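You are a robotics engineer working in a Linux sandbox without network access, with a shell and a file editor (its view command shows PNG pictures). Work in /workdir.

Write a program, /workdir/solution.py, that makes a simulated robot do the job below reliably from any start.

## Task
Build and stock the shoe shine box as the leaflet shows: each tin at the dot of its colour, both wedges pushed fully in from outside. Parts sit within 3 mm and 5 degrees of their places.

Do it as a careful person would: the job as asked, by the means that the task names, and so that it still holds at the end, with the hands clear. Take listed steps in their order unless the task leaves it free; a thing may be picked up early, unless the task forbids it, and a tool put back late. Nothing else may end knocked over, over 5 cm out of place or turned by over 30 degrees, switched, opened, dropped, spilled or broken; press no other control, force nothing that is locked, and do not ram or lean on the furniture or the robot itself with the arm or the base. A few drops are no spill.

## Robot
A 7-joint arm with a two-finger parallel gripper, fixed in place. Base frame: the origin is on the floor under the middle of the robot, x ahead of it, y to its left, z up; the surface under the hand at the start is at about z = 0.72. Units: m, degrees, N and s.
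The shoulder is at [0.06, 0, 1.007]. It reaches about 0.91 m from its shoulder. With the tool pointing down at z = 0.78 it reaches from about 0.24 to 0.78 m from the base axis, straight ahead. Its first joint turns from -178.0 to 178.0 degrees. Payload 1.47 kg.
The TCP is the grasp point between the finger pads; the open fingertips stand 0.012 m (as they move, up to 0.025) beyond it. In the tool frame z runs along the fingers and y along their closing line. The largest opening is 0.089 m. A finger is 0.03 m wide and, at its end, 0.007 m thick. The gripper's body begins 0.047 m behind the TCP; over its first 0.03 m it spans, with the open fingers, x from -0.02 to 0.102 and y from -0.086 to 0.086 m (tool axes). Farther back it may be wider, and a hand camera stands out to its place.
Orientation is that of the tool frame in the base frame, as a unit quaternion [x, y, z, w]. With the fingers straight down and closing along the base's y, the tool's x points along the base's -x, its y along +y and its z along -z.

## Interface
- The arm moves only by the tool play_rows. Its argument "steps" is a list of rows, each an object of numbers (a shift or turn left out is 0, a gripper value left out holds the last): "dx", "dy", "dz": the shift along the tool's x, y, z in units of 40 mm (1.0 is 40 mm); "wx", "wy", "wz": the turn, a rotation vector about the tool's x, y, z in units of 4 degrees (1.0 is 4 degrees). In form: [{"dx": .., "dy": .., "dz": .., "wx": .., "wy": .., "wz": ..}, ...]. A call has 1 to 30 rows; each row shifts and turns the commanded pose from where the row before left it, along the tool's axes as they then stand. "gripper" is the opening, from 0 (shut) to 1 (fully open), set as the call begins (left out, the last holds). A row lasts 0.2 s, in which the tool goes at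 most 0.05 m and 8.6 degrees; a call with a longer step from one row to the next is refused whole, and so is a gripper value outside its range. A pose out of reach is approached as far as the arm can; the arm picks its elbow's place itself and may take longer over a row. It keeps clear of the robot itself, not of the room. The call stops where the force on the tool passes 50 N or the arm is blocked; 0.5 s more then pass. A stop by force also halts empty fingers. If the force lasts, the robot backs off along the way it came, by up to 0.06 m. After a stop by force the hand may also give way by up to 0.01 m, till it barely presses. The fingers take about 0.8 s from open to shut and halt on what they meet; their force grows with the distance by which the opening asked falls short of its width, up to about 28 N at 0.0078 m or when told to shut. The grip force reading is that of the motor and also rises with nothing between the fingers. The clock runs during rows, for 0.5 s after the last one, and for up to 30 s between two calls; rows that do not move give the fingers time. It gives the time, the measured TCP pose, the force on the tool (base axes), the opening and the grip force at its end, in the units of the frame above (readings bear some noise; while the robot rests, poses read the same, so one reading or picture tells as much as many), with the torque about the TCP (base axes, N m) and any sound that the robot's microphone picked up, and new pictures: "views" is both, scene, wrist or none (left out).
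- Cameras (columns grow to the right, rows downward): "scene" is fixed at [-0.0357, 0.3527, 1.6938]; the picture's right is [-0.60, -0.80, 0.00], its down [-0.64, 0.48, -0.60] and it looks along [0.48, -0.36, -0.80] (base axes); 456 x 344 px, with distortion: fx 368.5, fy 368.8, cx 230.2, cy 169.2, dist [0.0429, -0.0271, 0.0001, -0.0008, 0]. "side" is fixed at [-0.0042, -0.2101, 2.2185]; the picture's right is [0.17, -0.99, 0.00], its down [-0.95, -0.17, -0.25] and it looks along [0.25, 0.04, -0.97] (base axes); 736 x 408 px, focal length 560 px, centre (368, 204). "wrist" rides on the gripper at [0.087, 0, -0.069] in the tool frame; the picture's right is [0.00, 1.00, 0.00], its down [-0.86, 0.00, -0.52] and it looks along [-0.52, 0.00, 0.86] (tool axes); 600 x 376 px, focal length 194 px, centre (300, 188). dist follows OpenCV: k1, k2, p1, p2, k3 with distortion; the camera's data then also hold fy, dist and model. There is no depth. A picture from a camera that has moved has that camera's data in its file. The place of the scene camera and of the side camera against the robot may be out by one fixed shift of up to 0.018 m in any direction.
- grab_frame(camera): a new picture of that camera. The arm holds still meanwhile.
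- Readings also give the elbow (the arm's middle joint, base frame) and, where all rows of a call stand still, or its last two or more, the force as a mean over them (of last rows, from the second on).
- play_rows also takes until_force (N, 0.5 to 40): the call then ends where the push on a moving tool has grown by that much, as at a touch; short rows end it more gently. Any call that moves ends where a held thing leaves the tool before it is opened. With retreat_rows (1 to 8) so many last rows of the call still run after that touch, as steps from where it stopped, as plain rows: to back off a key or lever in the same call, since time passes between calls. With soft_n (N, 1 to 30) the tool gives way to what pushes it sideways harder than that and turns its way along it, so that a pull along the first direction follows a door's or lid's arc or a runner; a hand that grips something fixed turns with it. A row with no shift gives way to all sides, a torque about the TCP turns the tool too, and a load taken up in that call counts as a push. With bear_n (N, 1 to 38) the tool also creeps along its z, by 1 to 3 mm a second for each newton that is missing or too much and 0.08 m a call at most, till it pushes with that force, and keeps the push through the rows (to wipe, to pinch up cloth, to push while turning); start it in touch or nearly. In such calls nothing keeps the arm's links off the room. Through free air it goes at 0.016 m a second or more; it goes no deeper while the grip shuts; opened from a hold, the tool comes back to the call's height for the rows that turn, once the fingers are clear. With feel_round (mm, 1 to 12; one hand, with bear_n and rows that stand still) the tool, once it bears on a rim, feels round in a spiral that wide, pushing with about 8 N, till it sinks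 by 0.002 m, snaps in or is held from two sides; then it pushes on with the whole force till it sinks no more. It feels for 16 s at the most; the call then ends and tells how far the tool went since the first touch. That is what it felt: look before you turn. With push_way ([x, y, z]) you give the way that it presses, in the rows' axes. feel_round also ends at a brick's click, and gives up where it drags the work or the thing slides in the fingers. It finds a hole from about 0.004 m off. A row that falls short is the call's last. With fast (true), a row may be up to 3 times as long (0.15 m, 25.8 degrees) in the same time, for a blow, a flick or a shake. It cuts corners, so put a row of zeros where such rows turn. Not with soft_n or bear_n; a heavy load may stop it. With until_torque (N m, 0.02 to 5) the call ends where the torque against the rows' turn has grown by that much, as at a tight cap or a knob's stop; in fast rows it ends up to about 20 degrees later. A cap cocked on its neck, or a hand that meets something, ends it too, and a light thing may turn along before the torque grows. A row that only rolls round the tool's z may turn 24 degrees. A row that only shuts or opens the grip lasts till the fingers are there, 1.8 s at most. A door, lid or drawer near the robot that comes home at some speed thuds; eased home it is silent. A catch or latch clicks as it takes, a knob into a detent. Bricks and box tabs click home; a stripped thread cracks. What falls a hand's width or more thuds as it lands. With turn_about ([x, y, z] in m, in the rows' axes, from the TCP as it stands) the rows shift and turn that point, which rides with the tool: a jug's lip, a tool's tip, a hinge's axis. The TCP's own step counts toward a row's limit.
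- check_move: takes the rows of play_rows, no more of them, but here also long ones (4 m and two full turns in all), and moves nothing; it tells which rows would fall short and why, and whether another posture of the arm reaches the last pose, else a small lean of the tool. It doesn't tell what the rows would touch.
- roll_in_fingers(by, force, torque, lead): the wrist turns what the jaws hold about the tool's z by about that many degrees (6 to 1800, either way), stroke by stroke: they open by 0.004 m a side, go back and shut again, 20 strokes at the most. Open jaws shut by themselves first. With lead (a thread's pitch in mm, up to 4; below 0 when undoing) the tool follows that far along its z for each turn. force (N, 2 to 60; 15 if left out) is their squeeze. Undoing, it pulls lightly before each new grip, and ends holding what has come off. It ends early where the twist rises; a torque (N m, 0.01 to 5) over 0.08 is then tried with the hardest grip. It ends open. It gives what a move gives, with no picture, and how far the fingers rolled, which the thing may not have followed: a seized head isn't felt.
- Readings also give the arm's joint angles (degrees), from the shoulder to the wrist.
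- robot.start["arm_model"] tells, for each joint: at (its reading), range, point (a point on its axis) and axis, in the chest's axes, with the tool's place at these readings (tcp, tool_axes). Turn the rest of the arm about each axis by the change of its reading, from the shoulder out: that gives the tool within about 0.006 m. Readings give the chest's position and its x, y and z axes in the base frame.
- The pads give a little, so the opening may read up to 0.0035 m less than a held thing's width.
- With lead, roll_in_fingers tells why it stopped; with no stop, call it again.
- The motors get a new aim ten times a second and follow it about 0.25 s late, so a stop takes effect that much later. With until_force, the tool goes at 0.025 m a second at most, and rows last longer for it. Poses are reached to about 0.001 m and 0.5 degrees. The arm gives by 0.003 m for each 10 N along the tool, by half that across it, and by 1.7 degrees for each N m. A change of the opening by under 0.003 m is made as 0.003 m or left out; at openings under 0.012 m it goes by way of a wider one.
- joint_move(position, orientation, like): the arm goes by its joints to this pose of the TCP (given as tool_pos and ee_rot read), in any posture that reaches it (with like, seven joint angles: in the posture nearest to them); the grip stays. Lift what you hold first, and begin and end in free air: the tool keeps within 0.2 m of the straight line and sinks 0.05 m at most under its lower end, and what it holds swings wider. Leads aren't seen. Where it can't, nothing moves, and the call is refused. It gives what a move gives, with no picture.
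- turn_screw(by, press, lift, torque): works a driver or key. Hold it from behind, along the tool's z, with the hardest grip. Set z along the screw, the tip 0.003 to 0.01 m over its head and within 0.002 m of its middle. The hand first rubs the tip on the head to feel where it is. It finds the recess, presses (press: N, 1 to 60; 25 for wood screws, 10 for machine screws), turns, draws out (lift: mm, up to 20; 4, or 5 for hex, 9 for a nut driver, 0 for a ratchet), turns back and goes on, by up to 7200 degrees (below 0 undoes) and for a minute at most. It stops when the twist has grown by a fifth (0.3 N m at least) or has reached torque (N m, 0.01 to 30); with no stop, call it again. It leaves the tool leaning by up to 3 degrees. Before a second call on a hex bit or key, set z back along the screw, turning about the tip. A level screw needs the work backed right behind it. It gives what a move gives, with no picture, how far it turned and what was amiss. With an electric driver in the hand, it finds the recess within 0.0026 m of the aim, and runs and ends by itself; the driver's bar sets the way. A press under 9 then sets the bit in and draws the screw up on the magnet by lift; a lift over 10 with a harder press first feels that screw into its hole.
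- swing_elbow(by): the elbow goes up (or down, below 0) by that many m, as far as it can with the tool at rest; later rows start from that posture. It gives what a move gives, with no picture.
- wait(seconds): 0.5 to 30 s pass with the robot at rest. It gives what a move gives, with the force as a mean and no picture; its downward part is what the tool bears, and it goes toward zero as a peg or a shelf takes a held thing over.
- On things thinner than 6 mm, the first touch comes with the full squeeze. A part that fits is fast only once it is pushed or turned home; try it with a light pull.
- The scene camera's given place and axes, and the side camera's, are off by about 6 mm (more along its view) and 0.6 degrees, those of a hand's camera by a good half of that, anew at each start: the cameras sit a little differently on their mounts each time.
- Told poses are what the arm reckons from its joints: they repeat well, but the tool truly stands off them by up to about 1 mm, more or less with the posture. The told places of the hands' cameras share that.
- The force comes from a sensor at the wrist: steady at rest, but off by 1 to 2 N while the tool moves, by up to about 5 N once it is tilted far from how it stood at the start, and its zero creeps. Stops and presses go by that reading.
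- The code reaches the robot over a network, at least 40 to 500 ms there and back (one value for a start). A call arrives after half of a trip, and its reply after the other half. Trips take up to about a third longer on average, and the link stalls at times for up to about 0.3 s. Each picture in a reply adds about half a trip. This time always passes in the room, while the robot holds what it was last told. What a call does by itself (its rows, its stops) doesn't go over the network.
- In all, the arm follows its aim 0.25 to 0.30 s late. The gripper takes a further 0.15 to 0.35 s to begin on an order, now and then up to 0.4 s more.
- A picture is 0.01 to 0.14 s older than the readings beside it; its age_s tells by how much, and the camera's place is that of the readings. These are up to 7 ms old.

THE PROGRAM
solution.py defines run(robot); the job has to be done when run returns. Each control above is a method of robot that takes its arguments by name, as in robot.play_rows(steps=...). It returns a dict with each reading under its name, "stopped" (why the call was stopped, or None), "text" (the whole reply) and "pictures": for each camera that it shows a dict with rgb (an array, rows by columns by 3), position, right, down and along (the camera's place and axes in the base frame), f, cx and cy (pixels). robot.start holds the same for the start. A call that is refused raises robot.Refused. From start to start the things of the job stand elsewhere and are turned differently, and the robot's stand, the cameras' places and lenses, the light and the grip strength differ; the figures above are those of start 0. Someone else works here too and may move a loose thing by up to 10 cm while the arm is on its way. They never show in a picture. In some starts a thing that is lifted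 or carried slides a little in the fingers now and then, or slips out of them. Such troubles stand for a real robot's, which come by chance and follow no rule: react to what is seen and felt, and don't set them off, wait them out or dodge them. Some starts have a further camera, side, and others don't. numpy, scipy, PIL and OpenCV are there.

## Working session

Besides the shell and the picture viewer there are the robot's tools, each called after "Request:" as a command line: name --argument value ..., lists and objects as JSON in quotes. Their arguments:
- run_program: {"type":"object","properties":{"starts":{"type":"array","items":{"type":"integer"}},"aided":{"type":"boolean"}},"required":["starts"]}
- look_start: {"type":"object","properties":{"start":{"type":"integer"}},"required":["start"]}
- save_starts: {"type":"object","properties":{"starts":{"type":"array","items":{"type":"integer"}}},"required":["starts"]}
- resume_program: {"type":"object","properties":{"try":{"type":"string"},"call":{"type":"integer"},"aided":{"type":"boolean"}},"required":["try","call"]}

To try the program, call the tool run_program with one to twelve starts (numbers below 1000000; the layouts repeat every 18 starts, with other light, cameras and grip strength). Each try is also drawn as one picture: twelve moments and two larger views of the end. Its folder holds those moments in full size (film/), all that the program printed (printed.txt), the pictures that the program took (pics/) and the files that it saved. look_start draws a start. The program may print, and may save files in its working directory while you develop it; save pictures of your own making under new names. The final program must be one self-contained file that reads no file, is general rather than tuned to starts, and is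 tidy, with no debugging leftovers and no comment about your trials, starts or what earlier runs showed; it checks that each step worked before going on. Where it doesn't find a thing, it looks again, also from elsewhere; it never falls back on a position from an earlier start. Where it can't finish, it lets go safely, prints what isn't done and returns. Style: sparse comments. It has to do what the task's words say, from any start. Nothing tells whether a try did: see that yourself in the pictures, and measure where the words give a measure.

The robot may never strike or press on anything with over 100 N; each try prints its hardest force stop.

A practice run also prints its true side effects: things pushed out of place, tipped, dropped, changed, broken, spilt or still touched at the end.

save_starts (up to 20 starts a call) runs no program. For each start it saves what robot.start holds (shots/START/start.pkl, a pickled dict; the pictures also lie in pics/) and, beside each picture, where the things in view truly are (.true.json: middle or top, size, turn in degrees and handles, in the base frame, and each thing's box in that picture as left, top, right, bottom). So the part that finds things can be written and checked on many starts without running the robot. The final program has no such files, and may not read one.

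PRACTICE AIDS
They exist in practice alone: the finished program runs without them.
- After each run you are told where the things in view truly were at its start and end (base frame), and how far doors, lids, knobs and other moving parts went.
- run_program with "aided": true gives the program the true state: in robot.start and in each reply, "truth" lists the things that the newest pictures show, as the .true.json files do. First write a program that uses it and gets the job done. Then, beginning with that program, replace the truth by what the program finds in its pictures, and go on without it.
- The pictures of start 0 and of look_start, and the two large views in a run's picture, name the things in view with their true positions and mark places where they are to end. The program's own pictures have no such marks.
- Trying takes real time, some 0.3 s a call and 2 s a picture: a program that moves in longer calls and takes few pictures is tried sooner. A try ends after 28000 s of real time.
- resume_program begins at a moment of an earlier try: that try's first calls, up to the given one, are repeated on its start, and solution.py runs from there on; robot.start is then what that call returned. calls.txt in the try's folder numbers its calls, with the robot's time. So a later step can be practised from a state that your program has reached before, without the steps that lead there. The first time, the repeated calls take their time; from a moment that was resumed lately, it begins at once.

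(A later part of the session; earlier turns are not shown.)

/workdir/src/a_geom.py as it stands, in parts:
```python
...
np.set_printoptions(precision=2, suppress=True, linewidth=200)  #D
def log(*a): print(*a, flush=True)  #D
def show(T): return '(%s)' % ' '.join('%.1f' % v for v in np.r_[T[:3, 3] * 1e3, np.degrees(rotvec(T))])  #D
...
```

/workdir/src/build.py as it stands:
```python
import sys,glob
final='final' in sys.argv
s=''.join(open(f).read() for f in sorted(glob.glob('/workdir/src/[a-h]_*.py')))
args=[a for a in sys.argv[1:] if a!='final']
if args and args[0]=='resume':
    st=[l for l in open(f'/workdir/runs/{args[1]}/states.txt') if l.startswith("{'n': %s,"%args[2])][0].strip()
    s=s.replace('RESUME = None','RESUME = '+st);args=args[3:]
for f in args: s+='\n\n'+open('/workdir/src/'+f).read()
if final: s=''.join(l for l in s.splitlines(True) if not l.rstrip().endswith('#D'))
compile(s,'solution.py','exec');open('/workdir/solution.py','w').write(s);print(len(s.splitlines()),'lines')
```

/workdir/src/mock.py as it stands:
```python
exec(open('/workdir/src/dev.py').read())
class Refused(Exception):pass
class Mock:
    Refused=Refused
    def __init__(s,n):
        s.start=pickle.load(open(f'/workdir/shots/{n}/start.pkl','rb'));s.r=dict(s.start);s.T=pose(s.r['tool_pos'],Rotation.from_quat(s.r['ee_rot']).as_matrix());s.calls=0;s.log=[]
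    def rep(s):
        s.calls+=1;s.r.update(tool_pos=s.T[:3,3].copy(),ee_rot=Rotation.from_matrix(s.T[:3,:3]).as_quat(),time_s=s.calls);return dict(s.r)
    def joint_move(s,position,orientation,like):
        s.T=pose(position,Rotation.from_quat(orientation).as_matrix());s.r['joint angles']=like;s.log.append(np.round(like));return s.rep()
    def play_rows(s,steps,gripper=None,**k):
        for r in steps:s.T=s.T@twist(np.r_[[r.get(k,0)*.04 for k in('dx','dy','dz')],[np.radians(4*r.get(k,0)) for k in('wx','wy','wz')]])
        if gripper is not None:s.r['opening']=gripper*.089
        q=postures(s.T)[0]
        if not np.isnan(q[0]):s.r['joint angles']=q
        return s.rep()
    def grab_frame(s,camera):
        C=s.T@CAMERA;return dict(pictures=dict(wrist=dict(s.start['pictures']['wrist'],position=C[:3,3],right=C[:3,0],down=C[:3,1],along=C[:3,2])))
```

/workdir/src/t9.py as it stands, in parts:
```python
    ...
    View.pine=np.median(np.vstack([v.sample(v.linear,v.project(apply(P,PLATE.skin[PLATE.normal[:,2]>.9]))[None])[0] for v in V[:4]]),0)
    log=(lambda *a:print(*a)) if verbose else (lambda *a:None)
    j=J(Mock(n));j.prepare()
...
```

Request:
run_program --starts '[0,13]'

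```text
start 0: the program crashed; ended at 100 s after 56 calls; force stops 0; side effects: shine tin0 is still touched; picture: runs/011_start0/film.png
truly, at the start (base frame, m): pine end panel middle [0.525, 0.19, 0.807], turned -90.0 degrees; dark side slat middle [0.44, 0.13, 0.748], turned 0.0 degrees; dark wedge middle [0.274, 0.248, 0.739], turned -21.0 degrees; black buffing brush middle [0.325, -0.435, 0.746], turned -94.0 degrees; white cream bottle middle [0.508, -0.424, 0.768], turned 59.0 degrees; pine end panel middle [0.525, -0.33, 0.807], turned -90.0 degrees; dark side slat middle [0.44, -0.27, 0.748], turned 0.0 degrees; dark wedge middle [0.315, -0.338, 0.739], turned -90.0 degrees; beige buffing brush middle [0.395, -0.435, 0.746], turned -86.0 degrees; white cream bottle middle [0.479, -0.517, 0.768], turned 143.0 degrees; black polish tin middle [0.475, 0.265, 0.757], turned 179.0 degrees; brown polish tin middle [0.565, 0.265, 0.757], turned 179.0 degrees; red polish tin middle [0.475, 0.325, 0.757], turned 179.0 degrees; blue polish tin middle [0.565, 0.325, 0.757], turned 179.0 degrees; round polish dauber middle [0.565, -0.43, 0.777], turned -90.0 degrees; pine top bar middle [0.582, -0.07, 0.748], turned -90.0 degrees
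truly, at the end (base frame, m): pine end panel middle [0.525, 0.19, 0.807], turned -90.0 degrees; dark side slat middle [0.44, 0.13, 0.748], turned 0.0 degrees; dark wedge middle [0.274, 0.248, 0.739], turned -21.0 degrees; black buffing brush middle [0.325, -0.435, 0.746], turned -94.0 degrees; white cream bottle middle [0.508, -0.424, 0.768], turned 59.0 degrees; pine end panel middle [0.525, -0.33, 0.807], turned -90.0 degrees; dark side slat middle [0.44, -0.27, 0.748], turned 0.0 degrees; dark wedge middle [0.315, -0.338, 0.739], turned -90.0 degrees; beige buffing brush middle [0.395, -0.435, 0.746], turned -86.0 degrees; white cream bottle middle [0.479, -0.517, 0.768], turned 143.0 degrees; black polish tin middle [0.467, 0.035, 0.782], turned -25.0 degrees; brown polish tin middle [0.565, 0.265, 0.757], turned 179.0 degrees; red polish tin middle [0.475, 0.325, 0.757], turned 179.0 degrees; blue polish tin middle [0.565, 0.325, 0.757], turned 179.0 degrees; round polish dauber middle [0.565, -0.43, 0.777], turned -90.0 degrees; pine top bar middle [0.582, -0.07, 0.748], turned -90.0 degrees
plate [0.97, 0.62, 0.53, 0.47, 0.29, 0.18, 0.33, 0.35]
calibrated True 4.4329348091836085 (435.9 -69.6 750.8 0.0 -0.2 0.2) (0.0 -5.6 -0.3 -0.1 0.2 0.1)
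dots [[0.08 0.42 0.04 0.  ]
 [0.   0.43 0.01 0.  ]
 [0.   0.   0.88 0.  ]
 [0.   0.   0.   0.95]]
found [('top bar', 0.73), ('slat', 0.79), ('slat', 0.69), ('end panel', 0.67), ('end panel', 0.58), ('footrest', 0.91), ('bowl', 0.7), ('red brush', 0.6), ('beige brush', 0.75), ('black brush', 0.76), ('bottle', 0.82), ('bottle', 0.81), ('blue tin', 0.7), ('red tin', 0.61), ('brown tin', 0.73), ('black tin', 0.6), ('dauber', 0.55), ('wedge', 0.73), ('wedge', 0.71)] ('black', 'brown', 'red', 'blue')
state 37 52.3
plan black tin [0, 1] 2.12 effort 0 2
take black tin grip (-0.0 0.0 25.0 180.0 -0.0 0.0) tilt 0 t 52.3
  confirm 0.77 (1.2 -0.6 -0.1 0.0 -0.0 0.4)
  confirm 0.74 (-0.1 -0.3 -0.0 -0.0 0.0 -0.0)
  gauge 0.41 (-0.0 0.1 -0.0 0.0 -0.0 0.0) 0.39 (-1.0 0.1 0.6 0.0 0.0 0.0) 0.8 
  anchor 0.96 (0.3 -0.0 -0.2 0.0 0.0 0.0)
  gauge 0.35 (-0.0 0.0 0.0 0.0 0.0 0.0) 0.4 (-1.7 0.1 0.5 0.0 0.0 0.0) 1.8 
  anchor 0.9 (-0.3 -0.3 -0.1 0.0 0.0 0.0)
Traceback (most recent call last):
  File "solution.py", line 1412, in run
    job.build()
    ~~~~~~~~~^^
  File "solution.py", line 1394, in build
    self.fill(pending[0])
    ~~~~~~~~~^^^^^^^^^^^^
  File "solution.py", line 1361, in fill
    return self.insert(seat, site.best(grip)[1])
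           ~~~~~~~~~~~^^^^^^^^^^^^^^^^^^^^^^^^^^
  File "solution.py", line 1330, in insert
    log('  insert', error(), end=' ')  #D
    ~~~^^^^^^^^^^^^^^^^^^^^^^^^^^^^^^
TypeError: log() got an unexpected keyword argument 'end'

start 13: the program crashed; ended at 120 s after 56 calls; force stops 0; side effects: shine tin0 is still touched; picture: runs/011_start13/film.png
truly, at the start (base frame, m): pine end panel middle [0.525, 0.24, 0.807], turned -90.0 degrees; dark side slat middle [0.44, 0.18, 0.748], turned 0.0 degrees; dark wedge middle [0.277, 0.125, 0.739], turned 24.0 degrees; black buffing brush middle [0.31, -0.374, 0.746], turned 12.0 degrees; white cream bottle middle [0.441, -0.389, 0.768], turned -158.0 degrees; pine end panel middle [0.525, -0.28, 0.807], turned -90.0 degrees; dark side slat middle [0.44, -0.22, 0.748], turned 0.0 degrees; dark wedge middle [0.378, -0.312, 0.739], turned 158.0 degrees; beige buffing brush middle [0.305, -0.462, 0.746], turned -21.0 degrees; white cream bottle middle [0.365, -0.256, 0.768], turned 98.0 degrees; black polish tin middle [0.475, 0.315, 0.757], turned -169.0 degrees; brown polish tin middle [0.565, 0.315, 0.757], turned -169.0 degrees; red polish tin middle [0.475, 0.375, 0.757], turned -169.0 degrees; blue polish tin middle [0.565, 0.375, 0.757], turned -169.0 degrees; round polish dauber middle [0.565, -0.38, 0.777], turned -90.0 degrees; pine top bar middle [0.582, -0.02, 0.748], turned -90.0 degrees
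truly, at the end (base frame, m): pine end panel middle [0.525, 0.24, 0.807], turned -90.0 degrees; dark side slat middle [0.44, 0.18, 0.748], turned 0.0 degrees; dark wedge middle [0.277, 0.125, 0.739], turned 24.0 degrees; black buffing brush middle [0.31, -0.374, 0.746], turned 12.0 degrees; white cream bottle middle [0.441, -0.389, 0.768], turned -158.0 degrees; pine end panel middle [0.525, -0.28, 0.807], turned -90.0 degrees; dark side slat middle [0.44, -0.22, 0.748], turned 0.0 degrees; dark wedge middle [0.378, -0.312, 0.739], turned 158.0 degrees; beige buffing brush middle [0.305, -0.462, 0.746], turned -21.0 degrees; white cream bottle middle [0.365, -0.256, 0.768], turned 98.0 degrees; black polish tin middle [0.467, 0.084, 0.781], turned 113.0 degrees; brown polish tin middle [0.565, 0.315, 0.757], turned -169.0 degrees; red polish tin middle [0.475, 0.375, 0.757], turned -169.0 degrees; blue polish tin middle [0.565, 0.375, 0.757], turned -169.0 degrees; round polish dauber middle [0.565, -0.38, 0.777], turned -90.0 degrees; pine top bar middle [0.582, -0.02, 0.748], turned -90.0 degrees
plate [0.88, 0.53, 0.51, 0.41, 0.4, 0.37, 0.43, 0.35]
calibrated True 7.874893227803104 (432.8 -19.9 750.0 -0.1 0.2 0.2) (3.5 -2.8 9.1 0.1 0.1 -0.0)
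dots [[0.4  0.09 0.03 0.  ]
 [0.   0.93 0.02 0.  ]
 [0.   0.   0.79 0.  ]
 [0.   0.   0.   0.82]]
found [('top bar', 0.75), ('slat', 0.79), ('slat', 0.7), ('end panel', 0.65), ('end panel', 0.63), ('footrest', 0.82), ('bowl', 0.76), ('red brush', 0.56), ('beige brush', 0.6), ('black brush', 0.78), ('bottle', 0.84), ('bottle', 0.8), ('blue tin', 0.66), ('red tin', 0.59), ('brown tin', 0.67), ('black tin', 0.7), ('dauber', 0.59), ('wedge', 0.76), ('wedge', 0.76)] ('black', 'brown', 'red', 'blue')
state 37 65.5
plan black tin [0, 1] 2.42 effort 0 2
take black tin grip (-0.0 0.0 25.0 180.0 -0.0 0.0) tilt 2 t 65.5
  confirm 0.78 (-0.9 -0.5 0.0 -0.3 -0.0 -0.7)
  confirm 0.72 (0.3 -0.3 0.0 -0.4 0.0 -0.2)
  gauge 0.24 (0.0 0.1 0.0 0.0 -0.0 0.0) 0.47 (-0.2 0.1 1.6 0.0 0.1 0.0) 1.4 
  anchor 0.95 (0.3 -0.4 0.2 0.0 -0.0 0.0)
  gauge 0.33 (-0.0 0.0 0.0 0.0 -0.0 0.0) 0.48 (-0.6 0.0 1.9 0.0 0.2 0.0) 1.2 
  anchor 0.91 (-0.3 0.1 0.0 0.0 -0.0 0.0)
Traceback (most recent call last):
  File "solution.py", line 1412, in run
    job.build()
    ~~~~~~~~~^^
  File "solution.py", line 1394, in build
    self.fill(pending[0])
    ~~~~~~~~~^^^^^^^^^^^^
  File "solution.py", line 1361, in fill
    return self.insert(seat, site.best(grip)[1])
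           ~~~~~~~~~~~^^^^^^^^^^^^^^^^^^^^^^^^^^
  File "solution.py", line 1330, in insert
    log('  insert', error(), end=' ')  #D
    ~~~^^^^^^^^^^^^^^^^^^^^^^^^^^^^^^
TypeError: log() got an unexpected keyword argument 'end'
```

```bash
cd /workdir; sed -i 's/def log(\*a): print(\*a, flush=True)/def log(*a, **k): print(*a, flush=True, **k)/' src/a_geom.py; sed -i 's/lambda \*a:print(\*a)) if verbose else (lambda \*a:None)/lambda *a,**k:print(*a)) if verbose else (lambda *a,**k:None)/' src/t9.py; python src/build.py
```

```text
1415 lines
```

Request:
run_program --starts '[0,13]'

```text
start 0: the program ran to its end; ended at 871 s after 579 calls; force stops 0; side effects: none; picture: runs/012_start0/film.png
truly, at the start (base frame, m): pine end panel middle [0.525, 0.19, 0.807], turned -90.0 degrees; dark side slat middle [0.44, 0.13, 0.748], turned 0.0 degrees; dark wedge middle [0.274, 0.248, 0.739], turned -21.0 degrees; black buffing brush middle [0.325, -0.435, 0.746], turned -94.0 degrees; white cream bottle middle [0.508, -0.424, 0.768], turned 59.0 degrees; pine end panel middle [0.525, -0.33, 0.807], turned -90.0 degrees; dark side slat middle [0.44, -0.27, 0.748], turned 0.0 degrees; dark wedge middle [0.315, -0.338, 0.739], turned -90.0 degrees; beige buffing brush middle [0.395, -0.435, 0.746], turned -86.0 degrees; white cream bottle middle [0.479, -0.517, 0.768], turned 143.0 degrees; black polish tin middle [0.475, 0.265, 0.757], turned 179.0 degrees; brown polish tin middle [0.565, 0.265, 0.757], turned 179.0 degrees; red polish tin middle [0.475, 0.325, 0.757], turned 179.0 degrees; blue polish tin middle [0.565, 0.325, 0.757], turned 179.0 degrees; round polish dauber middle [0.565, -0.43, 0.777], turned -90.0 degrees; pine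 top bar middle [0.582, -0.07, 0.748], turned -90.0 degrees
truly, at the end (base frame, m): pine end panel middle [0.436, 0.068, 0.815], turned -90.0 degrees; dark side slat middle [0.364, -0.07, 0.792], turned 90.0 degrees; dark wedge middle [0.436, 0.067, 0.878], turned 90.0 degrees; black buffing brush middle [0.402, 0.003, 0.754], turned 90.0 degrees; white cream bottle middle [0.472, -0.125, 0.776], turned 104.0 degrees; pine end panel middle [0.436, -0.207, 0.815], turned -90.0 degrees; dark side slat middle [0.508, -0.07, 0.792], turned -90.0 degrees; dark wedge middle [0.436, -0.212, 0.878], turned -90.0 degrees; beige buffing brush middle [0.402, -0.107, 0.754], turned -90.0 degrees; white cream bottle middle [0.472, -0.173, 0.776], turned 127.0 degrees; black polish tin middle [0.468, 0.034, 0.765], turned -179.0 degrees; brown polish tin middle [0.468, -0.003, 0.765], turned -179.0 degrees; red polish tin middle [0.469, -0.04, 0.765], turned 0.0 degrees; blue polish tin middle [0.469, -0.077, 0.765], turned 0.0 degrees; round polish dauber middle [0.406, -0.179, 0.785], turned -75.0 degrees; pine top bar middle [0.436, -0.069, 0.867], turned -90.0 degrees
 0.3 0.4)
state 456 679.9
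plan footrest [0, 1] 6.59 effort 0 2
take footrest grip (-34.9 0.0 34.0 0.0 150.0 0.0) tilt 30 t 679.9
  confirm 0.77 (1.2 -0.1 0.1 0.2 -0.1 -0.1)
  confirm 0.63 (0.0 0.1 0.0 0.1 -0.1 -0.0)
  gripped 0.0498 [-0.1  1.2 -0.2]
Trying again: the fingers missed the footrest.
state 469 700.8
sought footrest 0.8918003934161705 (-145.2 98.5 -21.0 0.1 0.0 -80.0)
plan footrest [0, 1] 6.58 effort 0 2
take footrest grip (-40.0 0.0 31.0 0.0 150.0 0.0) tilt 30 t 711.6
  confirm 0.78 (0.0 -0.6 -0.0 -0.1 0.3 -0.0)
  confirm 0.61 (-0.1 0.1 -0.2 -0.1 -0.3 -0.0)
  gripped 0.0498 [-0.2  1.4 -0.1]
Trying again: the fingers missed the footrest.
state 487 728.7
sought footrest 0.8825810752292435 (-145.0 98.4 -21.2 0.2 0.3 -80.2)
plan footrest [0, 1] 6.54 effort 0 2
take footrest grip (-40.0 0.0 31.0 0.0 150.0 0.0) tilt 30 t 739.5
  confirm 0.79 (-0.1 -0.3 -0.1 -0.0 -0.2 0.0)
  confirm 0.61 (-0.1 -0.0 -0.2 0.1 -0.0 -0.0)
  gripped 0.049 [ 0.   0.9 -0.1]
Trying again: the fingers missed the footrest.
state 505 756.5
sought footrest 0.8890744613641158 (-144.9 98.4 -21.6 -0.0 0.4 -80.3)
plan footrest [0, 1] 6.57 effort 0 2
take footrest grip (-34.9 0.0 34.0 0.0 150.0 0.0) tilt 30 t 767.2
  confirm 0.78 (0.1 -0.5 -0.1 0.1 -0.0 -0.0)
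  confirm 0.61 (0.5 0.1 -0.0 -0.1 -0.2 0.1)
  gripped 0.049 [0.3 0.8 0. ]
Trying again: the fingers missed the footrest.
state 523 784.3
sought footrest 0.8933669105739749 (-144.3 98.6 -21.4 0.0 0.2 -80.5)
plan footrest [0, 1] 6.56 effort 0 2
take footrest grip (-34.9 0.0 34.0 0.0 150.0 0.0) tilt 30 t 795.1
  confirm 0.77 (0.3 -0.4 0.0 0.0 -0.0 -0.0)
  confirm 0.62 (-0.1 0.0 -0.1 0.0 0.0 0.2)
  gripped 0.049 [ 0.   1.  -0.1]
Trying again: the fingers missed the footrest.
state 541 812.1
sought footrest 0.890588442737713 (-144.1 98.5 -21.5 0.2 0.2 -80.7)
plan footrest [0, 1] 6.56 effort 0 2
take footrest grip (-34.9 0.0 34.0 0.0 150.0 0.0) tilt 30 t 823.3
  confirm 0.77 (0.4 -0.1 0.0 -0.1 -0.2 0.0)
  confirm 0.65 (0.2 -0.2 -0.1 -0.0 -0.1 -0.0)
  gripped 0.049 [ 0.   0.8 -0.1]
Trying again: the fingers missed the footrest.
state 560 841.3
sought footrest 0.8743065211036428 (-143.5 98.5 -21.3 0.2 0.1 -80.9)
plan footrest [0, 1] 6.55 effort 0 2
take footrest grip (-34.9 0.0 34.0 0.0 150.0 0.0) tilt 30 t 852.5
  confirm 0.79 (0.3 -0.3 -0.0 -0.1 0.1 -0.1)
  confirm 0.65 (-0.0 0.1 -0.2 0.1 -0.1 0.1)
  gripped 0.0498 [0.1 0.9 0.2]
Trying again: the fingers missed the footrest.
Stopped: the footrest could not be fitted.
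time 871.0 cpu 53

start 13: the program ran to its end; ended at 405 s after 179 calls; force stops 0; side effects: none; picture: runs/012_start13/film.png
truly, at the start (base frame, m): pine end panel middle [0.525, 0.24, 0.807], turned -90.0 degrees; dark side slat middle [0.44, 0.18, 0.748], turned 0.0 degrees; dark wedge middle [0.277, 0.125, 0.739], turned 24.0 degrees; black buffing brush middle [0.31, -0.374, 0.746], turned 12.0 degrees; white cream bottle middle [0.441, -0.389, 0.768], turned -158.0 degrees; pine end panel middle [0.525, -0.28, 0.807], turned -90.0 degrees; dark side slat middle [0.44, -0.22, 0.748], turned 0.0 degrees; dark wedge middle [0.378, -0.312, 0.739], turned 158.0 degrees; beige buffing brush middle [0.305, -0.462, 0.746], turned -21.0 degrees; white cream bottle middle [0.365, -0.256, 0.768], turned 98.0 degrees; black polish tin middle [0.475, 0.315, 0.757], turned -169.0 degrees; brown polish tin middle [0.565, 0.315, 0.757], turned -169.0 degrees; red polish tin middle [0.475, 0.375, 0.757], turned -169.0 degrees; blue polish tin middle [0.565, 0.375, 0.757], turned -169.0 degrees; round polish dauber middle [0.565, -0.38, 0.777], turned -90.0 degrees; pine top bar middle [0.582, -0.02, 0.748], turned -90.0 degrees
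truly, at the end (base frame, m): pine end panel middle [0.525, 0.24, 0.807], turned -90.0 degrees; dark side slat middle [0.44, 0.18, 0.748], turned 0.0 degrees; dark wedge middle [0.277, 0.125, 0.739], turned 24.0 degrees; black buffing brush middle [0.31, -0.374, 0.746], turned 12.0 degrees; white cream bottle middle [0.441, -0.389, 0.768], turned -158.0 degrees; pine end panel middle [0.525, -0.28, 0.807], turned -90.0 degrees; dark side slat middle [0.44, -0.22, 0.748], turned 0.0 degrees; dark wedge middle [0.378, -0.312, 0.739], turned 158.0 degrees; beige buffing brush middle [0.305, -0.462, 0.746], turned -21.0 degrees; white cream bottle middle [0.365, -0.256, 0.768], turned 98.0 degrees; black polish tin middle [0.469, 0.084, 0.765], turned -162.0 degrees; brown polish tin middle [0.468, 0.047, 0.765], turned -162.0 degrees; red polish tin middle [0.477, 0.348, 0.747], turned 84.0 degrees; blue polish tin middle [0.469, -0.027, 0.765], turned -162.0 degrees; round polish dauber middle [0.565, -0.38, 0.777], turned -90.0 degrees; pine top bar middle [0.582, -0.02, 0.748], turned -90.0 degrees
0.0 -12.6 -0.0 -0.0 -90.0) tilt 0 t 169.7
  confirm 0.38 (-0.4 2.1 0.0 -0.3 0.0 -4.1)
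  confirm 0.3 (0.3 -0.5 -0.0 -0.1 0.0 -0.7)
  gauge 0.16 (0.0 0.0 0.0 0.0 -0.0 0.0) 0.19 (-1.3 0.1 -0.2 0.0 9.7 0.0) 2.8 
  anchor 0.98 (0.2 -0.1 -0.1 -0.0 -0.0 -0.0)
  gauge 0.15 (0.0 0.0 0.0 0.0 0.0 0.0) 0.17 (-3.9 0.0 0.9 -0.0 8.2 0.0) 2.2 
  anchor 0.97 (-0.3 0.3 0.0 0.0 -0.0 0.0)
  insert (-0.1 0.5 17.8 0.2 -0.0 0.1) (-0.0 0.0 13.3 0.2 0.1 0.1)  (0.4 0.4 11.7 0.1 -0.3 0.3)  
  insert (-0.7 0.3 17.8 0.0 0.1 0.3) (0.0 0.3 11.5 0.1 0.2 0.3)  (0.6 0.6 10.9 0.1 0.2 0.3)  
  feel (0.7 2.0 9.6 0.2 -0.3 -1.0) [-0.3  4.   6.8] None 230.6
  insert (-2.7 -3.2 13.0 -0.0 0.2 0.8) (-2.1 -3.5 11.3 -0.0 0.2 0.8)  (-1.5 -3.1 11.1 -0.0 0.1 0.8)  
  feel (-1.2 -4.7 11.6 -0.1 0.1 -0.4) [0.8 4.4 6.2] None 252.5
  insert (-2.3 -1.7 13.3 -0.1 0.3 0.6) (-1.8 -1.7 10.7 0.0 0.3 0.6)  (-1.2 -1.3 10.5 -0.1 -0.0 0.6)  
  feel (-1.8 1.0 9.8 -0.3 -0.2 0.8) [0.  2.  6.8] None 274.3
Trying again: the red tin does not go in.
  gauge 0.2 (0.0 0.1 0.0 -0.0 0.0 0.0) 0.26 (6.6 0.2 -2.8 0.0 1.6 -0.0) 6.1 
  put down (0.4 -0.5 -5.6 -0.2 0.1 -0.2)
  lies 0.2 (7.2 2.0 -0.1 10.9 -0.3 -6.9)
state 132 296.7
sought red tin 0.6152661694833049 (42.4 367.6 -3.9 -0.8 126.8 127.0)
Trying again: no grip gets the red tin to its place.
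state 140 316.5
plan blue tin [0, 1] 2.13 effort 0 2
take blue tin grip (-0.0 0.0 25.0 180.0 -0.0 0.0) tilt 0 t 316.5
  confirm 0.81 (0.7 -0.9 -0.0 -0.1 0.0 0.4)
  confirm 0.79 (-0.0 -0.1 -0.0 -0.4 -0.0 0.2)
  gauge 0.58 (-0.0 0.3 -0.0 0.0 -0.0 0.0) 0.55 (-0.6 0.2 1.8 -0.0 -0.0 0.0) 1.2 
  anchor 0.95 (0.2 -0.7 0.0 0.0 0.0 -0.0)
  gauge 0.46 (-0.0 0.2 -0.0 0.0 0.0 0.0) 0.68 (-1.5 0.2 1.0 0.0 0.1 0.0) 1.3 
  anchor 0.9 (0.1 0.1 -0.0 0.0 0.0 0.0)
  insert (0.8 -0.2 18.5 -0.0 -0.0 0.2) (0.4 -0.0 -0.2 -0.0 -0.0 0.2)  (0.5 -0.0 -0.3 -0.0 -0.0 0.2)  
  seated 0.81 (0.5 -0.1 -0.7 -0.5 0.0 -0.2)
state 163 353.6
Trying again: no grip gets the red tin to its place.
state 165 360.7
Trying again: no grip gets the red tin to its place.
state 167 367.1
Trying again: no grip gets the red tin to its place.
state 169 373.4
Trying again: no grip gets the red tin to its place.
state 171 379.6
Trying again: no grip gets the red tin to its place.
state 173 386.1
Trying again: no grip gets the red tin to its place.
state 175 392.4
Trying again: no grip gets the red tin to its place.
state 177 398.5
Trying again: no grip gets the red tin to its place.
Stopped: the red tin could not be fitted.
time 404.6 cpu 60
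```

```bash
cd /workdir; awk '/^state 456/{exit} {print}' runs/012_start0/printed.txt | cut -c1-230 | tail -n +8
```

```text
state 37 51.2
plan black tin [0, 1] 2.12 effort 0 2
take black tin grip (-0.0 0.0 25.0 180.0 -0.0 0.0) tilt 0 t 51.2
  confirm 0.83 (0.7 -0.3 -0.0 -0.0 -0.0 0.4)
  confirm 0.81 (-0.4 -0.3 -0.0 -0.1 0.0 -0.0)
  gauge 0.41 (0.0 0.0 0.0 -0.0 0.0 0.0) 0.42 (-0.8 0.0 0.6 0.0 0.0 0.0) 0.5 
  anchor 0.96 (0.1 0.2 -0.3 0.0 0.0 0.0)
  gauge 0.32 (0.0 0.0 0.0 -0.0 0.0 0.0) 0.39 (-2.1 0.2 0.9 0.0 0.1 0.0) 2.0 
  anchor 0.91 (-0.1 -0.3 0.0 0.0 0.0 0.0)
  insert (-0.1 0.4 17.8 -0.1 -0.0 -0.1) (-0.4 0.2 14.2 -0.1 -0.0 -0.1)  (0.9 0.5 14.2 -0.1 -0.0 -0.1)  
  insert (-0.1 0.3 17.3 -0.1 -0.0 -0.1) (0.4 0.7 14.2 -0.1 -0.0 -0.1)  (1.4 0.5 14.3 -0.1 -0.0 -0.1)  
  feel (-0.3 0.4 0.2 -0.2 0.1 -0.1) [ 0.  -0.2  1.3] stopped in row 3: it sank and bears again, or is held from two sides; the commanded pose is now the measured one 107.8
  seated 0.66 (0.4 0.3 0.1 -0.3 0.0 0.3)
state 66 112.0
plan brown tin [0, 1] 3.08 effort 0 2
take brown tin grip (0.0 -0.0 -12.6 -0.0 -0.0 -90.0) tilt 1 t 112.0
  confirm 0.36 (0.0 0.1 0.0 0.1 0.0 0.1)
  confirm 0.2 (0.5 -0.6 -0.0 -0.0 -0.0 -0.5)
  gauge 0.13 (-0.0 -0.0 -0.0 0.0 -0.0 0.0) 0.21 (3.9 0.0 -5.6 0.0 6.0 -0.0) 4.1 
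  anchor 0.98 (-0.0 -0.0 0.1 -0.0 -0.0 -0.0)
  gauge 0.11 (0.0 -0.0 -0.0 -0.0 0.0 -0.0) 0.18 (3.8 0.0 -5.7 0.0 5.4 0.0) 4.2 
  anchor 0.98 (-0.3 0.0 0.0 -0.0 0.0 0.0)
  insert (0.4 0.2 18.6 -0.1 0.0 0.1) (0.1 0.3 14.2 -0.0 -0.1 0.1)  (1.1 0.3 14.2 -0.0 -0.1 0.1)  
  insert (0.3 0.4 17.7 -0.1 0.0 0.1) (-0.1 0.3 14.4 -0.1 0.0 0.1)  (0.8 0.4 14.1 -0.0 -0.1 0.1)  
  feel (-0.9 -2.0 0.5 0.1 0.0 -0.2) [-0.6  0.4  0.9] stopped in row 3: it sank and bears again, or is held from two sides; the commanded pose is now the measured one 152.2
  seated 0.36 (0.1 -0.1 0.2 -0.3 -0.0 -0.1)
state 95 156.3
plan red tin [0, 1] 3.05 effort 0 2
take red tin grip (0.0 -0.0 -12.6 -0.0 0.0 90.0) tilt 0 t 156.3
  confirm 0.72 (0.2 -1.1 0.0 -0.0 -0.0 0.4)
  confirm 0.73 (-0.3 0.3 -0.0 -0.2 -0.0 -0.1)
  gauge 0.37 (-0.1 -0.0 -0.1 -0.0 -0.0 0.0) 0.48 (-0.1 0.0 -0.4 0.0 -0.4 0.0) 0.8 
  anchor 0.94 (0.4 -0.2 0.1 -0.0 0.0 -0.0)
  gauge 0.11 (-0.0 0.0 -0.1 0.0 0.0 0.0) 0.13 (-0.1 0.1 -0.2 0.0 -0.0 0.0) 0.5 
  anchor 0.92 (-0.1 -0.0 0.1 -0.0 0.0 0.0)
  insert (-0.1 0.4 17.4 -0.0 0.1 -0.0) (0.1 0.1 0.1 -0.0 -0.1 -0.0)  (0.2 0.0 0.1 -0.0 -0.1 -0.0)  
  seated 0.49 (0.9 0.2 -0.0 -0.2 -0.0 -0.1)
state 120 192.2
plan blue tin [0, 1] 3.07 effort 0 2
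take blue tin grip (0.0 -0.0 -12.6 -0.0 0.0 90.0) tilt 0 t 192.2
  confirm 0.8 (0.3 -1.6 0.1 0.1 -0.0 0.7)
  confirm 0.73 (-0.3 0.1 0.1 0.1 0.0 -0.1)
  gauge 0.32 (-0.1 -0.1 -0.1 -0.0 -0.0 -0.0) 0.43 (0.3 -0.0 -0.8 -0.0 -0.1 0.0) 0.9 
  anchor 0.91 (-0.2 0.0 -0.0 -0.0 -0.0 0.0)
  gauge 0.12 (-0.0 -0.0 -0.1 -0.0 0.0 -0.0) 0.12 (0.4 0.1 -0.6 0.0 -0.1 0.0) 0.6 
  anchor 0.87 (0.4 -0.4 0.1 -0.0 0.0 -0.0)
  insert (0.6 -0.0 18.6 0.1 -0.1 -0.1) (0.3 -0.1 13.7 0.1 -0.1 -0.1)  (0.7 -0.2 13.7 0.1 -0.1 -0.1)  
  insert (0.1 -0.9 17.4 0.1 -0.1 -0.1) (0.7 -0.4 13.3 0.1 -0.1 -0.1)  (0.3 -0.5 -0.2 0.1 -0.1 -0.1)  
  seated 0.59 (0.6 0.4 -0.1 -0.3 -0.0 0.0)
state 148 232.6
plan black brush [0, 1] 2.97 effort 0 2
take black brush grip (-0.0 0.0 42.5 0.0 180.0 0.0) tilt 1 t 232.6
  confirm 0.67 (-0.4 -0.3 0.0 0.0 0.4 0.1)
  confirm 0.81 (-0.2 -0.3 0.0 0.0 0.7 0.0)
  gauge 0.64 (-0.0 0.1 0.0 0.0 0.0 0.0) 0.66 (-0.2 0.1 -0.0 0.0 0.3 0.0) 0.5 
  anchor 0.78 (-0.2 0.3 0.0 -0.0 -0.0 0.0)
  gauge 0.53 (0.0 0.1 0.0 0.0 0.0 0.0) 0.6 (-0.4 0.1 -0.1 0.0 0.9 0.1) 0.9 
  anchor 0.79 (0.0 0.1 -0.0 0.0 0.0 -0.0)
  insert (-0.1 -0.8 18.2 0.1 0.1 -0.2) (-0.2 -0.5 -0.3 0.1 0.1 -0.2)  (-0.5 -1.3 -0.7 -0.1 0.5 -0.4)  
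  seated 0.86 (-1.0 -0.7 -1.5 0.0 -0.4 0.6)
state 171 267.6
plan beige brush [0, 1] 2.85 effort 0 2
take beige brush grip (-0.0 0.0 42.5 180.0 -0.0 0.0) tilt 1 t 267.6
  confirm 0.88 (-0.1 0.4 -0.0 0.1 -0.3 0.3)
  confirm 0.83 (0.4 0.3 -0.1 0.2 0.0 -0.2)
  gauge 0.37 (0.0 -0.2 0.1 -0.0 0.0 -0.0) 0.79 (0.4 -0.2 0.6 -0.0 0.3 -0.0) 1.3 
  anchor 0.96 (0.2 0.0 0.1 -0.0 -0.0 -0.0)
  gauge 0.42 (0.0 0.0 0.0 0.0 -0.0 0.0) 0.84 (0.5 0.0 0.5 -0.0 0.4 0.0) 1.4 
  anchor 0.94 (-0.2 -0.3 -0.1 0.0 0.0 0.0)
  insert (0.8 -0.6 17.9 -0.1 -0.1 0.2) (0.7 -0.8 0.3 -0.1 -0.2 0.2)  (0.5 -1.1 0.2 -0.1 -0.2 0.2)  
  seated 0.9 (-0.0 -0.6 -0.5 0.3 -1.5 0.5)
state 194 300.1
plan bottle [0, 1] 2.05 effort 0 2
take bottle grip (-0.0 0.0 57.7 0.0 180.0 0.0) tilt 0 t 300.1
  confirm 0.95 (-0.2 0.2 -0.0 0.1 0.1 -0.0)
  confirm 0.94 (-0.4 0.1 -0.0 0.0 0.0 0.1)
  gauge 0.54 (-0.1 0.0 -0.1 -0.0 0.0 -0.0) 0.58 (-0.7 0.0 0.1 -0.0 0.1 -0.0) 0.7 
  anchor 0.93 (0.2 0.2 0.0 0.0 0.0 0.0)
  gauge 0.6 (-0.1 -0.0 -0.1 -0.0 0.0 0.0) 0.62 (-0.5 -0.0 0.2 -0.0 0.2 0.0) 0.3 
  anchor 0.88 (-0.3 -0.3 0.1 0.0 0.0 0.0)
  insert (0.8 0.1 18.2 -0.1 -0.2 -0.3) (0.3 -0.1 12.4 0.0 -0.2 -0.1)  (0.0 -0.3 11.6 0.0 -0.1 -0.3)  
  insert (0.0 -0.3 18.1 -0.1 -0.2 -0.1) (-0.2 -0.4 11.1 0.0 -0.1 -0.3)  (-0.2 -0.6 -0.5 0.0 0.1 -0.1) free 
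  seated 0.95 (0.3 0.4 -0.7 0.1 0.4 0.1)
state 222 342.7
plan bottle [0, 1] 2.11 effort 0 2
take bottle grip (-0.0 0.0 57.7 180.0 -0.0 0.0) tilt 0 t 342.7
  confirm 0.96 (0.3 -0.6 -0.0 -0.4 -0.2 0.0)
  confirm 0.91 (0.4 -0.2 -0.0 -0.0 -0.1 -0.0)
  gauge 0.59 (-0.1 0.0 -0.1 -0.0 0.0 0.0) 0.62 (-0.7 0.1 0.1 -0.0 0.1 0.0) 0.6 
  anchor 0.88 (0.2 0.3 -0.0 0.0 -0.0 -0.0)
  gauge 0.56 (-0.1 -0.0 -0.1 -0.0 0.0 0.0) 0.56 (-0.0 -0.0 -0.2 -0.0 -0.1 0.0) 0.3 
  anchor 0.95 (0.1 -0.5 -0.1 0.0 0.0 -0.0)
  insert (0.4 -0.2 17.7 -0.1 0.2 0.2) (-0.1 0.2 11.7 -0.1 0.2 0.2)  (-0.2 -0.0 -0.2 0.1 0.2 0.1) free 
  seated 0.87 (0.6 0.3 -0.4 0.3 0.0 -0.0)
state 247 378.9
plan dauber [0, 1] 2.03 effort 0 2
take dauber grip (-0.0 0.0 89.0 0.0 180.0 0.0) tilt 1 t 378.9
  confirm 0.85 (0.8 -0.3 0.0 0.3 -0.3 -0.0)
  confirm 0.89 (0.4 0.1 0.0 0.1 -0.1 -0.0)
  gauge 0.6 (-0.0 0.2 -0.0 -0.0 0.0 -0.0) 0.72 (0.3 0.3 -1.0 -0.0 -0.6 -0.0) 1.1 
  anchor 0.96 (0.1 0.6 0.1 0.0 0.0 0.0)
  gauge 0.49 (-0.0 0.2 -0.0 -0.0 0.0 -0.0) 0.54 (-0.4 0.1 -0.1 -0.0 0.7 -0.0) 0.4 
  anchor 0.98 (-0.4 -0.1 0.0 0.0 -0.0 0.0)
  insert (0.3 -0.6 17.1 -0.2 -0.1 -0.2) (0.2 -0.4 12.1 -0.1 -0.0 -0.2)  (0.6 -0.6 -1.8 -0.1 -0.0 -0.2) free 
  seated 0.66 (0.3 -0.1 -0.4 0.1 0.3 0.0)
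state 272 413.4
plan end panel [0, 1] 2.08 effort 0 2
take end panel grip (-0.0 0.0 153.9 180.0 -0.0 0.0) tilt 0 t 413.4
  confirm 0.8 (0.7 -0.3 -0.0 -0.0 -0.0 -0.1)
  confirm 0.85 (0.1 0.4 -0.1 0.1 -0.1 0.2)
  gauge 0.61 (0.0 0.2 -0.0 -0.0 -0.0 0.1) 0.67 (0.4 0.2 -0.8 -0.0 -0.2 0.1) 0.4 
  anchor 0.85 (0.8 0.7 -0.2 0.0 0.0 -0.0)
  gauge 0.59 (0.0 -0.0 0.0 -0.1 0.0 0.0) 0.6 (-4.0 0.0 3.4 -0.0 3.1 0.0) 1.0 
  anchor 0.84 (-0.2 -0.3 -0.0 -0.0 0.0 0.0)
  insert (0.2 -0.1 18.9 -0.0 0.0 -0.0) (-0.0 -0.1 -0.3 -0.0 0.0 -0.0)  (0.1 -0.4 -0.3 -0.2 0.0 -0.2) free 
  seated 0.81 (-1.0 0.4 -1.2 0.1 0.2 -0.1)
state 294 444.6
plan end panel [0, 1] 2.16 effort 0 2
take end panel grip (-0.0 0.0 153.9 0.0 180.0 0.0) tilt 0 t 444.6
  confirm 0.83 (0.4 0.2 -0.0 0.0 0.2 0.0)
  confirm 0.83 (0.2 0.1 -0.0 0.0 -0.1 0.1)
  gauge 0.46 (0.0 0.2 -0.0 0.0 0.0 0.0) 0.57 (-3.0 0.2 2.4 0.0 2.5 0.0) 0.9 
  anchor 0.88 (-0.3 -0.4 0.0 -0.0 0.0 -0.0)
  gauge 0.48 (0.0 0.1 0.0 -0.0 0.0 0.0) 0.61 (-2.4 0.1 1.7 -0.0 1.8 0.0) 0.7 
  anchor 0.91 (-0.3 -0.1 -0.0 -0.0 0.0 0.0)
  insert (-0.7 0.0 17.7 0.1 0.1 0.0) (-0.0 0.2 -0.3 0.1 0.1 -0.1)  (-0.2 0.3 -0.3 -0.0 0.1 0.0) free 
  seated 0.85 (0.4 -0.5 -1.5 -0.2 0.1 -0.1)
state 315 473.7
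aside top bar inf 2.3364218598474698 1
take top bar grip (-0.0 0.0 24.6 180.0 -0.0 0.0) tilt 0 t 473.7
  confirm 0.9 (0.1 -0.2 -0.2 0.1 -0.1 0.0)
  confirm 0.9 (-0.3 0.1 -0.3 0.0 0.0 -0.0)
  gauge 0.75 (0.0 0.1 0.1 0.0 -0.0 0.0) 0.75 (-0.1 0.1 0.2 0.0 -0.0 0.0) 0.2 
  put down (0.2 -0.5 -0.3 0.1 0.0 -0.3)
  lies 0.8 (1.3 -0.2 -0.2 0.4 -0.2 0.1)
plan slat [0, 1] 2.95 effort 0 2
take slat grip (56.0 0.0 45.8 180.0 -0.0 0.0) tilt 0 t 508.4
  confirm 0.83 (0.1 0.2 -0.0 -0.0 -0.1 0.0)
  confirm 0.93 (0.3 0.1 -0.0 -0.0 0.0 -0.0)
  gauge 0.66 (0.0 -0.0 0.0 0.0 -0.0 -0.0) 0.9 (-0.5 -0.0 -0.1 0.0 -0.2 -0.0) 0.9 
  anchor 0.88 (0.4 -0.1 -0.0 -0.0 0.0 0.0)
  gauge 0.62 (-0.0 -0.0 0.0 -0.0 -0.0 0.0) 0.88 (-0.7 -0.0 -0.0 -0.0 0.4 0.0) 1.3 
  anchor 0.91 (0.0 -0.0 -0.0 -0.0 0.0 -0.0)
  insert (0.3 -0.2 37.7 -0.0 0.1 -0.2) (-0.1 -0.4 -0.6 0.1 -0.0 -0.2)  (-0.1 -0.4 -0.7 0.1 -0.0 -0.0) free 
  seated 0.85 (0.5 -0.5 0.0 0.2 0.2 -0.0)
state 359 540.8
plan slat [0, 1] 4.33 effort 0 2
take slat grip (68.0 0.0 45.8 0.0 180.0 0.0) tilt 0 t 540.8
  confirm 0.96 (-0.3 -0.1 -0.0 0.0 0.2 0.1)
  confirm 0.93 (0.1 -0.3 -0.0 0.0 0.1 -0.0)
  gauge 0.88 (0.0 0.0 -0.0 -0.0 -0.0 -0.0) 0.91 (-0.2 0.0 -0.1 -0.0 -0.1 -0.0) 0.5 
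  anchor 0.64 (0.1 0.2 -0.0 -0.0 0.0 -0.0)
  gauge 0.93 (0.0 0.0 -0.0 -0.0 -0.0 -0.0) 0.94 (-0.4 0.0 -0.3 -0.0 0.2 -0.0) 1.1 
  anchor 0.69 (0.1 0.1 0.1 -0.0 -0.0 -0.0)
  insert (-0.3 -0.4 37.9 -0.1 -0.2 0.0) (-0.2 -0.2 -0.4 -0.0 0.1 -0.1)  (-0.4 -0.2 -0.6 0.1 0.2 0.0) free 
  seated 0.9 (-0.3 -0.4 0.4 0.1 0.1 0.1)
state 384 575.4
plan top bar [0, 1] 4.26 effort 0 2
take top bar grip (-0.0 0.0 28.1 0.0 180.0 0.0) tilt 0 t 575.4
  confirm 0.84 (-0.1 0.5 -0.0 0.1 -0.1 -0.0)
  confirm 0.82 (-0.7 -0.2 -0.0 -0.3 0.2 0.0)
  gauge 0.69 (-0.0 -0.0 -0.1 -0.0 -0.2 0.1) 0.84 (-0.9 -0.0 0.0 -0.0 -0.1 0.1) 0.9 
  anchor 0.0 (0.0 0.0 0.0 0.0 0.0 0.0)
  gauge 0.67 (-0.0 -0.0 -0.0 -0.0 -0.0 0.0) 0.8 (-1.0 -0.0 0.1 -0.0 0.0 0.0) 0.6 
  anchor 0.0 (0.0 0.0 0.0 0.0 0.0 0.0)
  insert (-0.1 -0.2 41.3 0.1 -0.3 -0.3) (-0.0 -0.2 0.5 -0.0 -0.2 -0.2)  (-0.2 -0.5 0.3 -0.2 -0.2 -0.1) free 
  seated 0.84 (0.9 -0.8 0.4 -0.4 -0.0 0.0)
state 407 611.0
plan wedge [0, 1] 5.17 effort 0 2
take wedge grip (-26.0 0.0 32.0 0.0 180.0 0.0) tilt 1 t 611.0
  confirm 0.86 (0.2 0.0 -0.0 -0.0 -0.0 0.2)
  confirm 0.9 (-0.5 0.4 -0.0 -0.2 0.2 -0.3)
  gauge 0.74 (-0.0 -0.0 -0.0 0.0 0.0 0.0) 0.78 (-0.5 -0.0 -0.3 0.0 0.5 0.0) 0.2 
  anchor 0.45 (0.3 0.2 -0.1 -0.0 0.0 0.0)
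  gauge 0.6 (-0.0 0.0 -0.0 -0.0 -0.0 -0.0) 0.74 (-1.1 0.0 -0.3 -0.0 0.5 -0.0) 0.7 
  anchor 0.47 (0.1 -0.0 -0.0 -0.0 0.0 0.0)
  insert (-32.5 -0.1 0.4 0.1 -0.1 -0.2) (4.5 0.3 0.9 0.1 -0.1 -0.2) free (4.2 0.3 0.8 0.1 -0.1 -0.2) free 
  seated 0.86 (0.3 0.2 -0.1 -0.4 0.5 0.2)
state 432 645.5
plan wedge [0, 1] 4.68 effort 0 2
take wedge grip (-26.0 0.0 32.0 0.0 180.0 0.0) tilt 2 t 645.5
  confirm 0.86 (0.5 0.3 0.0 -0.1 -0.3 0.1)
  confirm 0.87 (0.7 0.3 0.0 -0.3 -0.2 -0.8)
  gauge 0.7 (-0.0 -0.0 -0.1 0.0 -0.0 0.0) 0.79 (-0.7 -0.0 0.8 0.0 -0.8 0.0) 0.5 
  anchor 0.73 (-0.4 -0.3 0.0 0.0 0.0 -0.0)
  gauge 0.77 (-0.0 0.0 -0.0 -0.0 -0.0 -0.0) 0.82 (-0.8 0.0 0.5 -0.0 -0.1 -0.0) 0.2 
  anchor 0.64 (-0.2 0.1 0.0 0.0 0.0 -0.0)
  insert (-31.9 0.2 -0.3 -0.1 0.1 -0.0) (4.7 -0.4 0.4 -0.1 0.3 -0.0) free (4.6 -0.3 0.4 -0.1 0.1 -0.0) free 
  seated 0.72 (-2.6 -0.3 -1.7 -0.4 0.3 0.4)
```

```bash
cd /workdir; awk '/^state 132/{exit} {print}' runs/012_start13/printed.txt | cut -c1-230 | tail -n +8; ls runs/012_start13/pics | tr '\n' ' '
```

```text
state 37 65.9
plan black tin [0, 1] 2.44 effort 0 2
take black tin grip (-0.0 0.0 25.0 180.0 -0.0 0.0) tilt 2 t 65.9
  confirm 0.79 (-0.9 -0.6 0.1 -0.5 -0.0 -0.7)
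  confirm 0.78 (-0.1 -0.1 0.1 -0.3 0.0 0.2)
  gauge 0.44 (-0.0 0.1 -0.0 -0.0 0.0 0.0) 0.44 (-0.4 0.0 0.1 -0.0 -0.0 0.0) 0.5 
  anchor 0.96 (-0.1 -0.2 0.1 0.0 -0.0 0.0)
  gauge 0.35 (0.0 0.1 0.0 0.0 0.0 0.0) 0.51 (-0.3 0.1 -0.7 0.0 0.2 0.0) 1.3 
  anchor 0.91 (-0.3 0.1 0.0 0.0 0.0 0.0)
  insert (0.8 -0.4 17.9 0.1 0.0 0.3) (0.7 0.2 -1.3 0.1 0.0 0.3)  (0.9 0.2 -1.4 0.3 0.0 0.3) free 
  seated 0.71 (0.6 0.1 -0.5 0.4 -0.0 0.1)
state 62 126.8
plan brown tin [0, 1] 3.07 effort 0 2
take brown tin grip (0.0 -0.0 -12.6 -0.0 -0.0 -90.0) tilt 1 t 126.8
  confirm 0.4 (-0.5 -0.4 -0.0 0.1 0.0 -0.0)
  confirm 0.36 (0.1 -0.1 -0.0 0.1 -0.0 0.3)
  gauge 0.23 (-0.0 0.0 -0.0 -0.0 -0.0 -0.0) 0.22 (0.8 0.0 -2.7 0.0 7.6 -0.0) 3.4 
  anchor 0.98 (0.3 0.3 0.1 0.0 -0.0 -0.0)
  gauge 0.24 (-0.0 0.1 0.0 0.0 -0.0 -0.0) 0.27 (2.0 0.1 -3.7 -0.0 6.8 0.0) 3.7 
  anchor 0.98 (-0.2 0.1 0.2 0.0 -0.0 0.0)
  insert (-0.1 -0.1 17.5 0.1 0.3 0.1) (0.1 0.0 0.1 0.1 0.3 0.1)  (0.7 0.1 0.2 0.1 0.2 0.1) free 
  seated 0.45 (0.1 0.3 0.2 -0.2 -0.0 -0.2)
state 87 169.7
plan red tin [0, 1] 3.03 effort 0 2
take red tin grip (0.0 -0.0 -12.6 -0.0 -0.0 -90.0) tilt 0 t 169.7
  confirm 0.38 (-0.4 2.1 0.0 -0.3 0.0 -4.1)
  confirm 0.3 (0.3 -0.5 -0.0 -0.1 0.0 -0.7)
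  gauge 0.16 (0.0 0.0 0.0 0.0 -0.0 0.0) 0.19 (-1.3 0.1 -0.2 0.0 9.7 0.0) 2.8 
  anchor 0.98 (0.2 -0.1 -0.1 -0.0 -0.0 -0.0)
  gauge 0.15 (0.0 0.0 0.0 0.0 0.0 0.0) 0.17 (-3.9 0.0 0.9 -0.0 8.2 0.0) 2.2 
  anchor 0.97 (-0.3 0.3 0.0 0.0 -0.0 0.0)
  insert (-0.1 0.5 17.8 0.2 -0.0 0.1) (-0.0 0.0 13.3 0.2 0.1 0.1)  (0.4 0.4 11.7 0.1 -0.3 0.3)  
  insert (-0.7 0.3 17.8 0.0 0.1 0.3) (0.0 0.3 11.5 0.1 0.2 0.3)  (0.6 0.6 10.9 0.1 0.2 0.3)  
  feel (0.7 2.0 9.6 0.2 -0.3 -1.0) [-0.3  4.   6.8] None 230.6
  insert (-2.7 -3.2 13.0 -0.0 0.2 0.8) (-2.1 -3.5 11.3 -0.0 0.2 0.8)  (-1.5 -3.1 11.1 -0.0 0.1 0.8)  
  feel (-1.2 -4.7 11.6 -0.1 0.1 -0.4) [0.8 4.4 6.2] None 252.5
  insert (-2.3 -1.7 13.3 -0.1 0.3 0.6) (-1.8 -1.7 10.7 0.0 0.3 0.6)  (-1.2 -1.3 10.5 -0.1 -0.0 0.6)  
  feel (-1.8 1.0 9.8 -0.3 -0.2 0.8) [0.  2.  6.8] None 274.3
Trying again: the red tin does not go in.
  gauge 0.2 (0.0 0.1 0.0 -0.0 0.0 0.0) 0.26 (6.6 0.2 -2.8 0.0 1.6 -0.0) 6.1 
  put down (0.4 -0.5 -5.6 -0.2 0.1 -0.2)
  lies 0.2 (7.2 2.0 -0.1 10.9 -0.3 -6.9)
000_scene.json 000_scene.png 000_side.json 000_side.png 000_wrist.json 000_wrist.png 003_wrist.json 003_wrist.png 006_wrist.json 006_wrist.png 009_wrist.json 009_wrist.png 012_wrist.json 012_wrist.png 014_wrist.json 014_wrist.png 025_wrist.json 025_wrist.png 028_wrist.json 028_wrist.png 031_wrist.json 031_wrist.png 033_wrist.json 033_wrist.png 036_wrist.json 036_wrist.png 038_wrist.json 038_wrist.png 041_wrist.json 041_wrist.png 043_wrist.json 043_wrist.png 046_wrist.json 046_wrist.png 048_wrist.json 048_wrist.png 055_wrist.json 055_wrist.png 057_wrist.json 057_wrist.png 068_wrist.json 068_wrist.png 072_wrist.json 072_wrist.png 080_wrist.json 080_wrist.png 086_wrist.json 086_wrist.png 088_wrist.json 088_wrist.png 098_wrist.json 098_wrist.png 102_wrist.json 102_wrist.png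 110_wrist.json 110_wrist.png 116_wrist.json 116_wrist.png 118_wrist.json 118_wrist.png 128_wrist.json 128_wrist.png 131_wrist.json 131_wrist.png 156_wrist.json 156_wrist.png 163_wrist.json 163_wrist.png 165_wrist.json 165_wrist.png 167_wrist.json 167_wrist.png 170_wrist.json 170_wrist.png 175_wrist.json 175_wrist.png 178_wrist.json 178_wrist.png 186_wrist.json 186_wrist.png 190_wrist.json 190_wrist.png 197_wrist.json 197_wrist.png 
```

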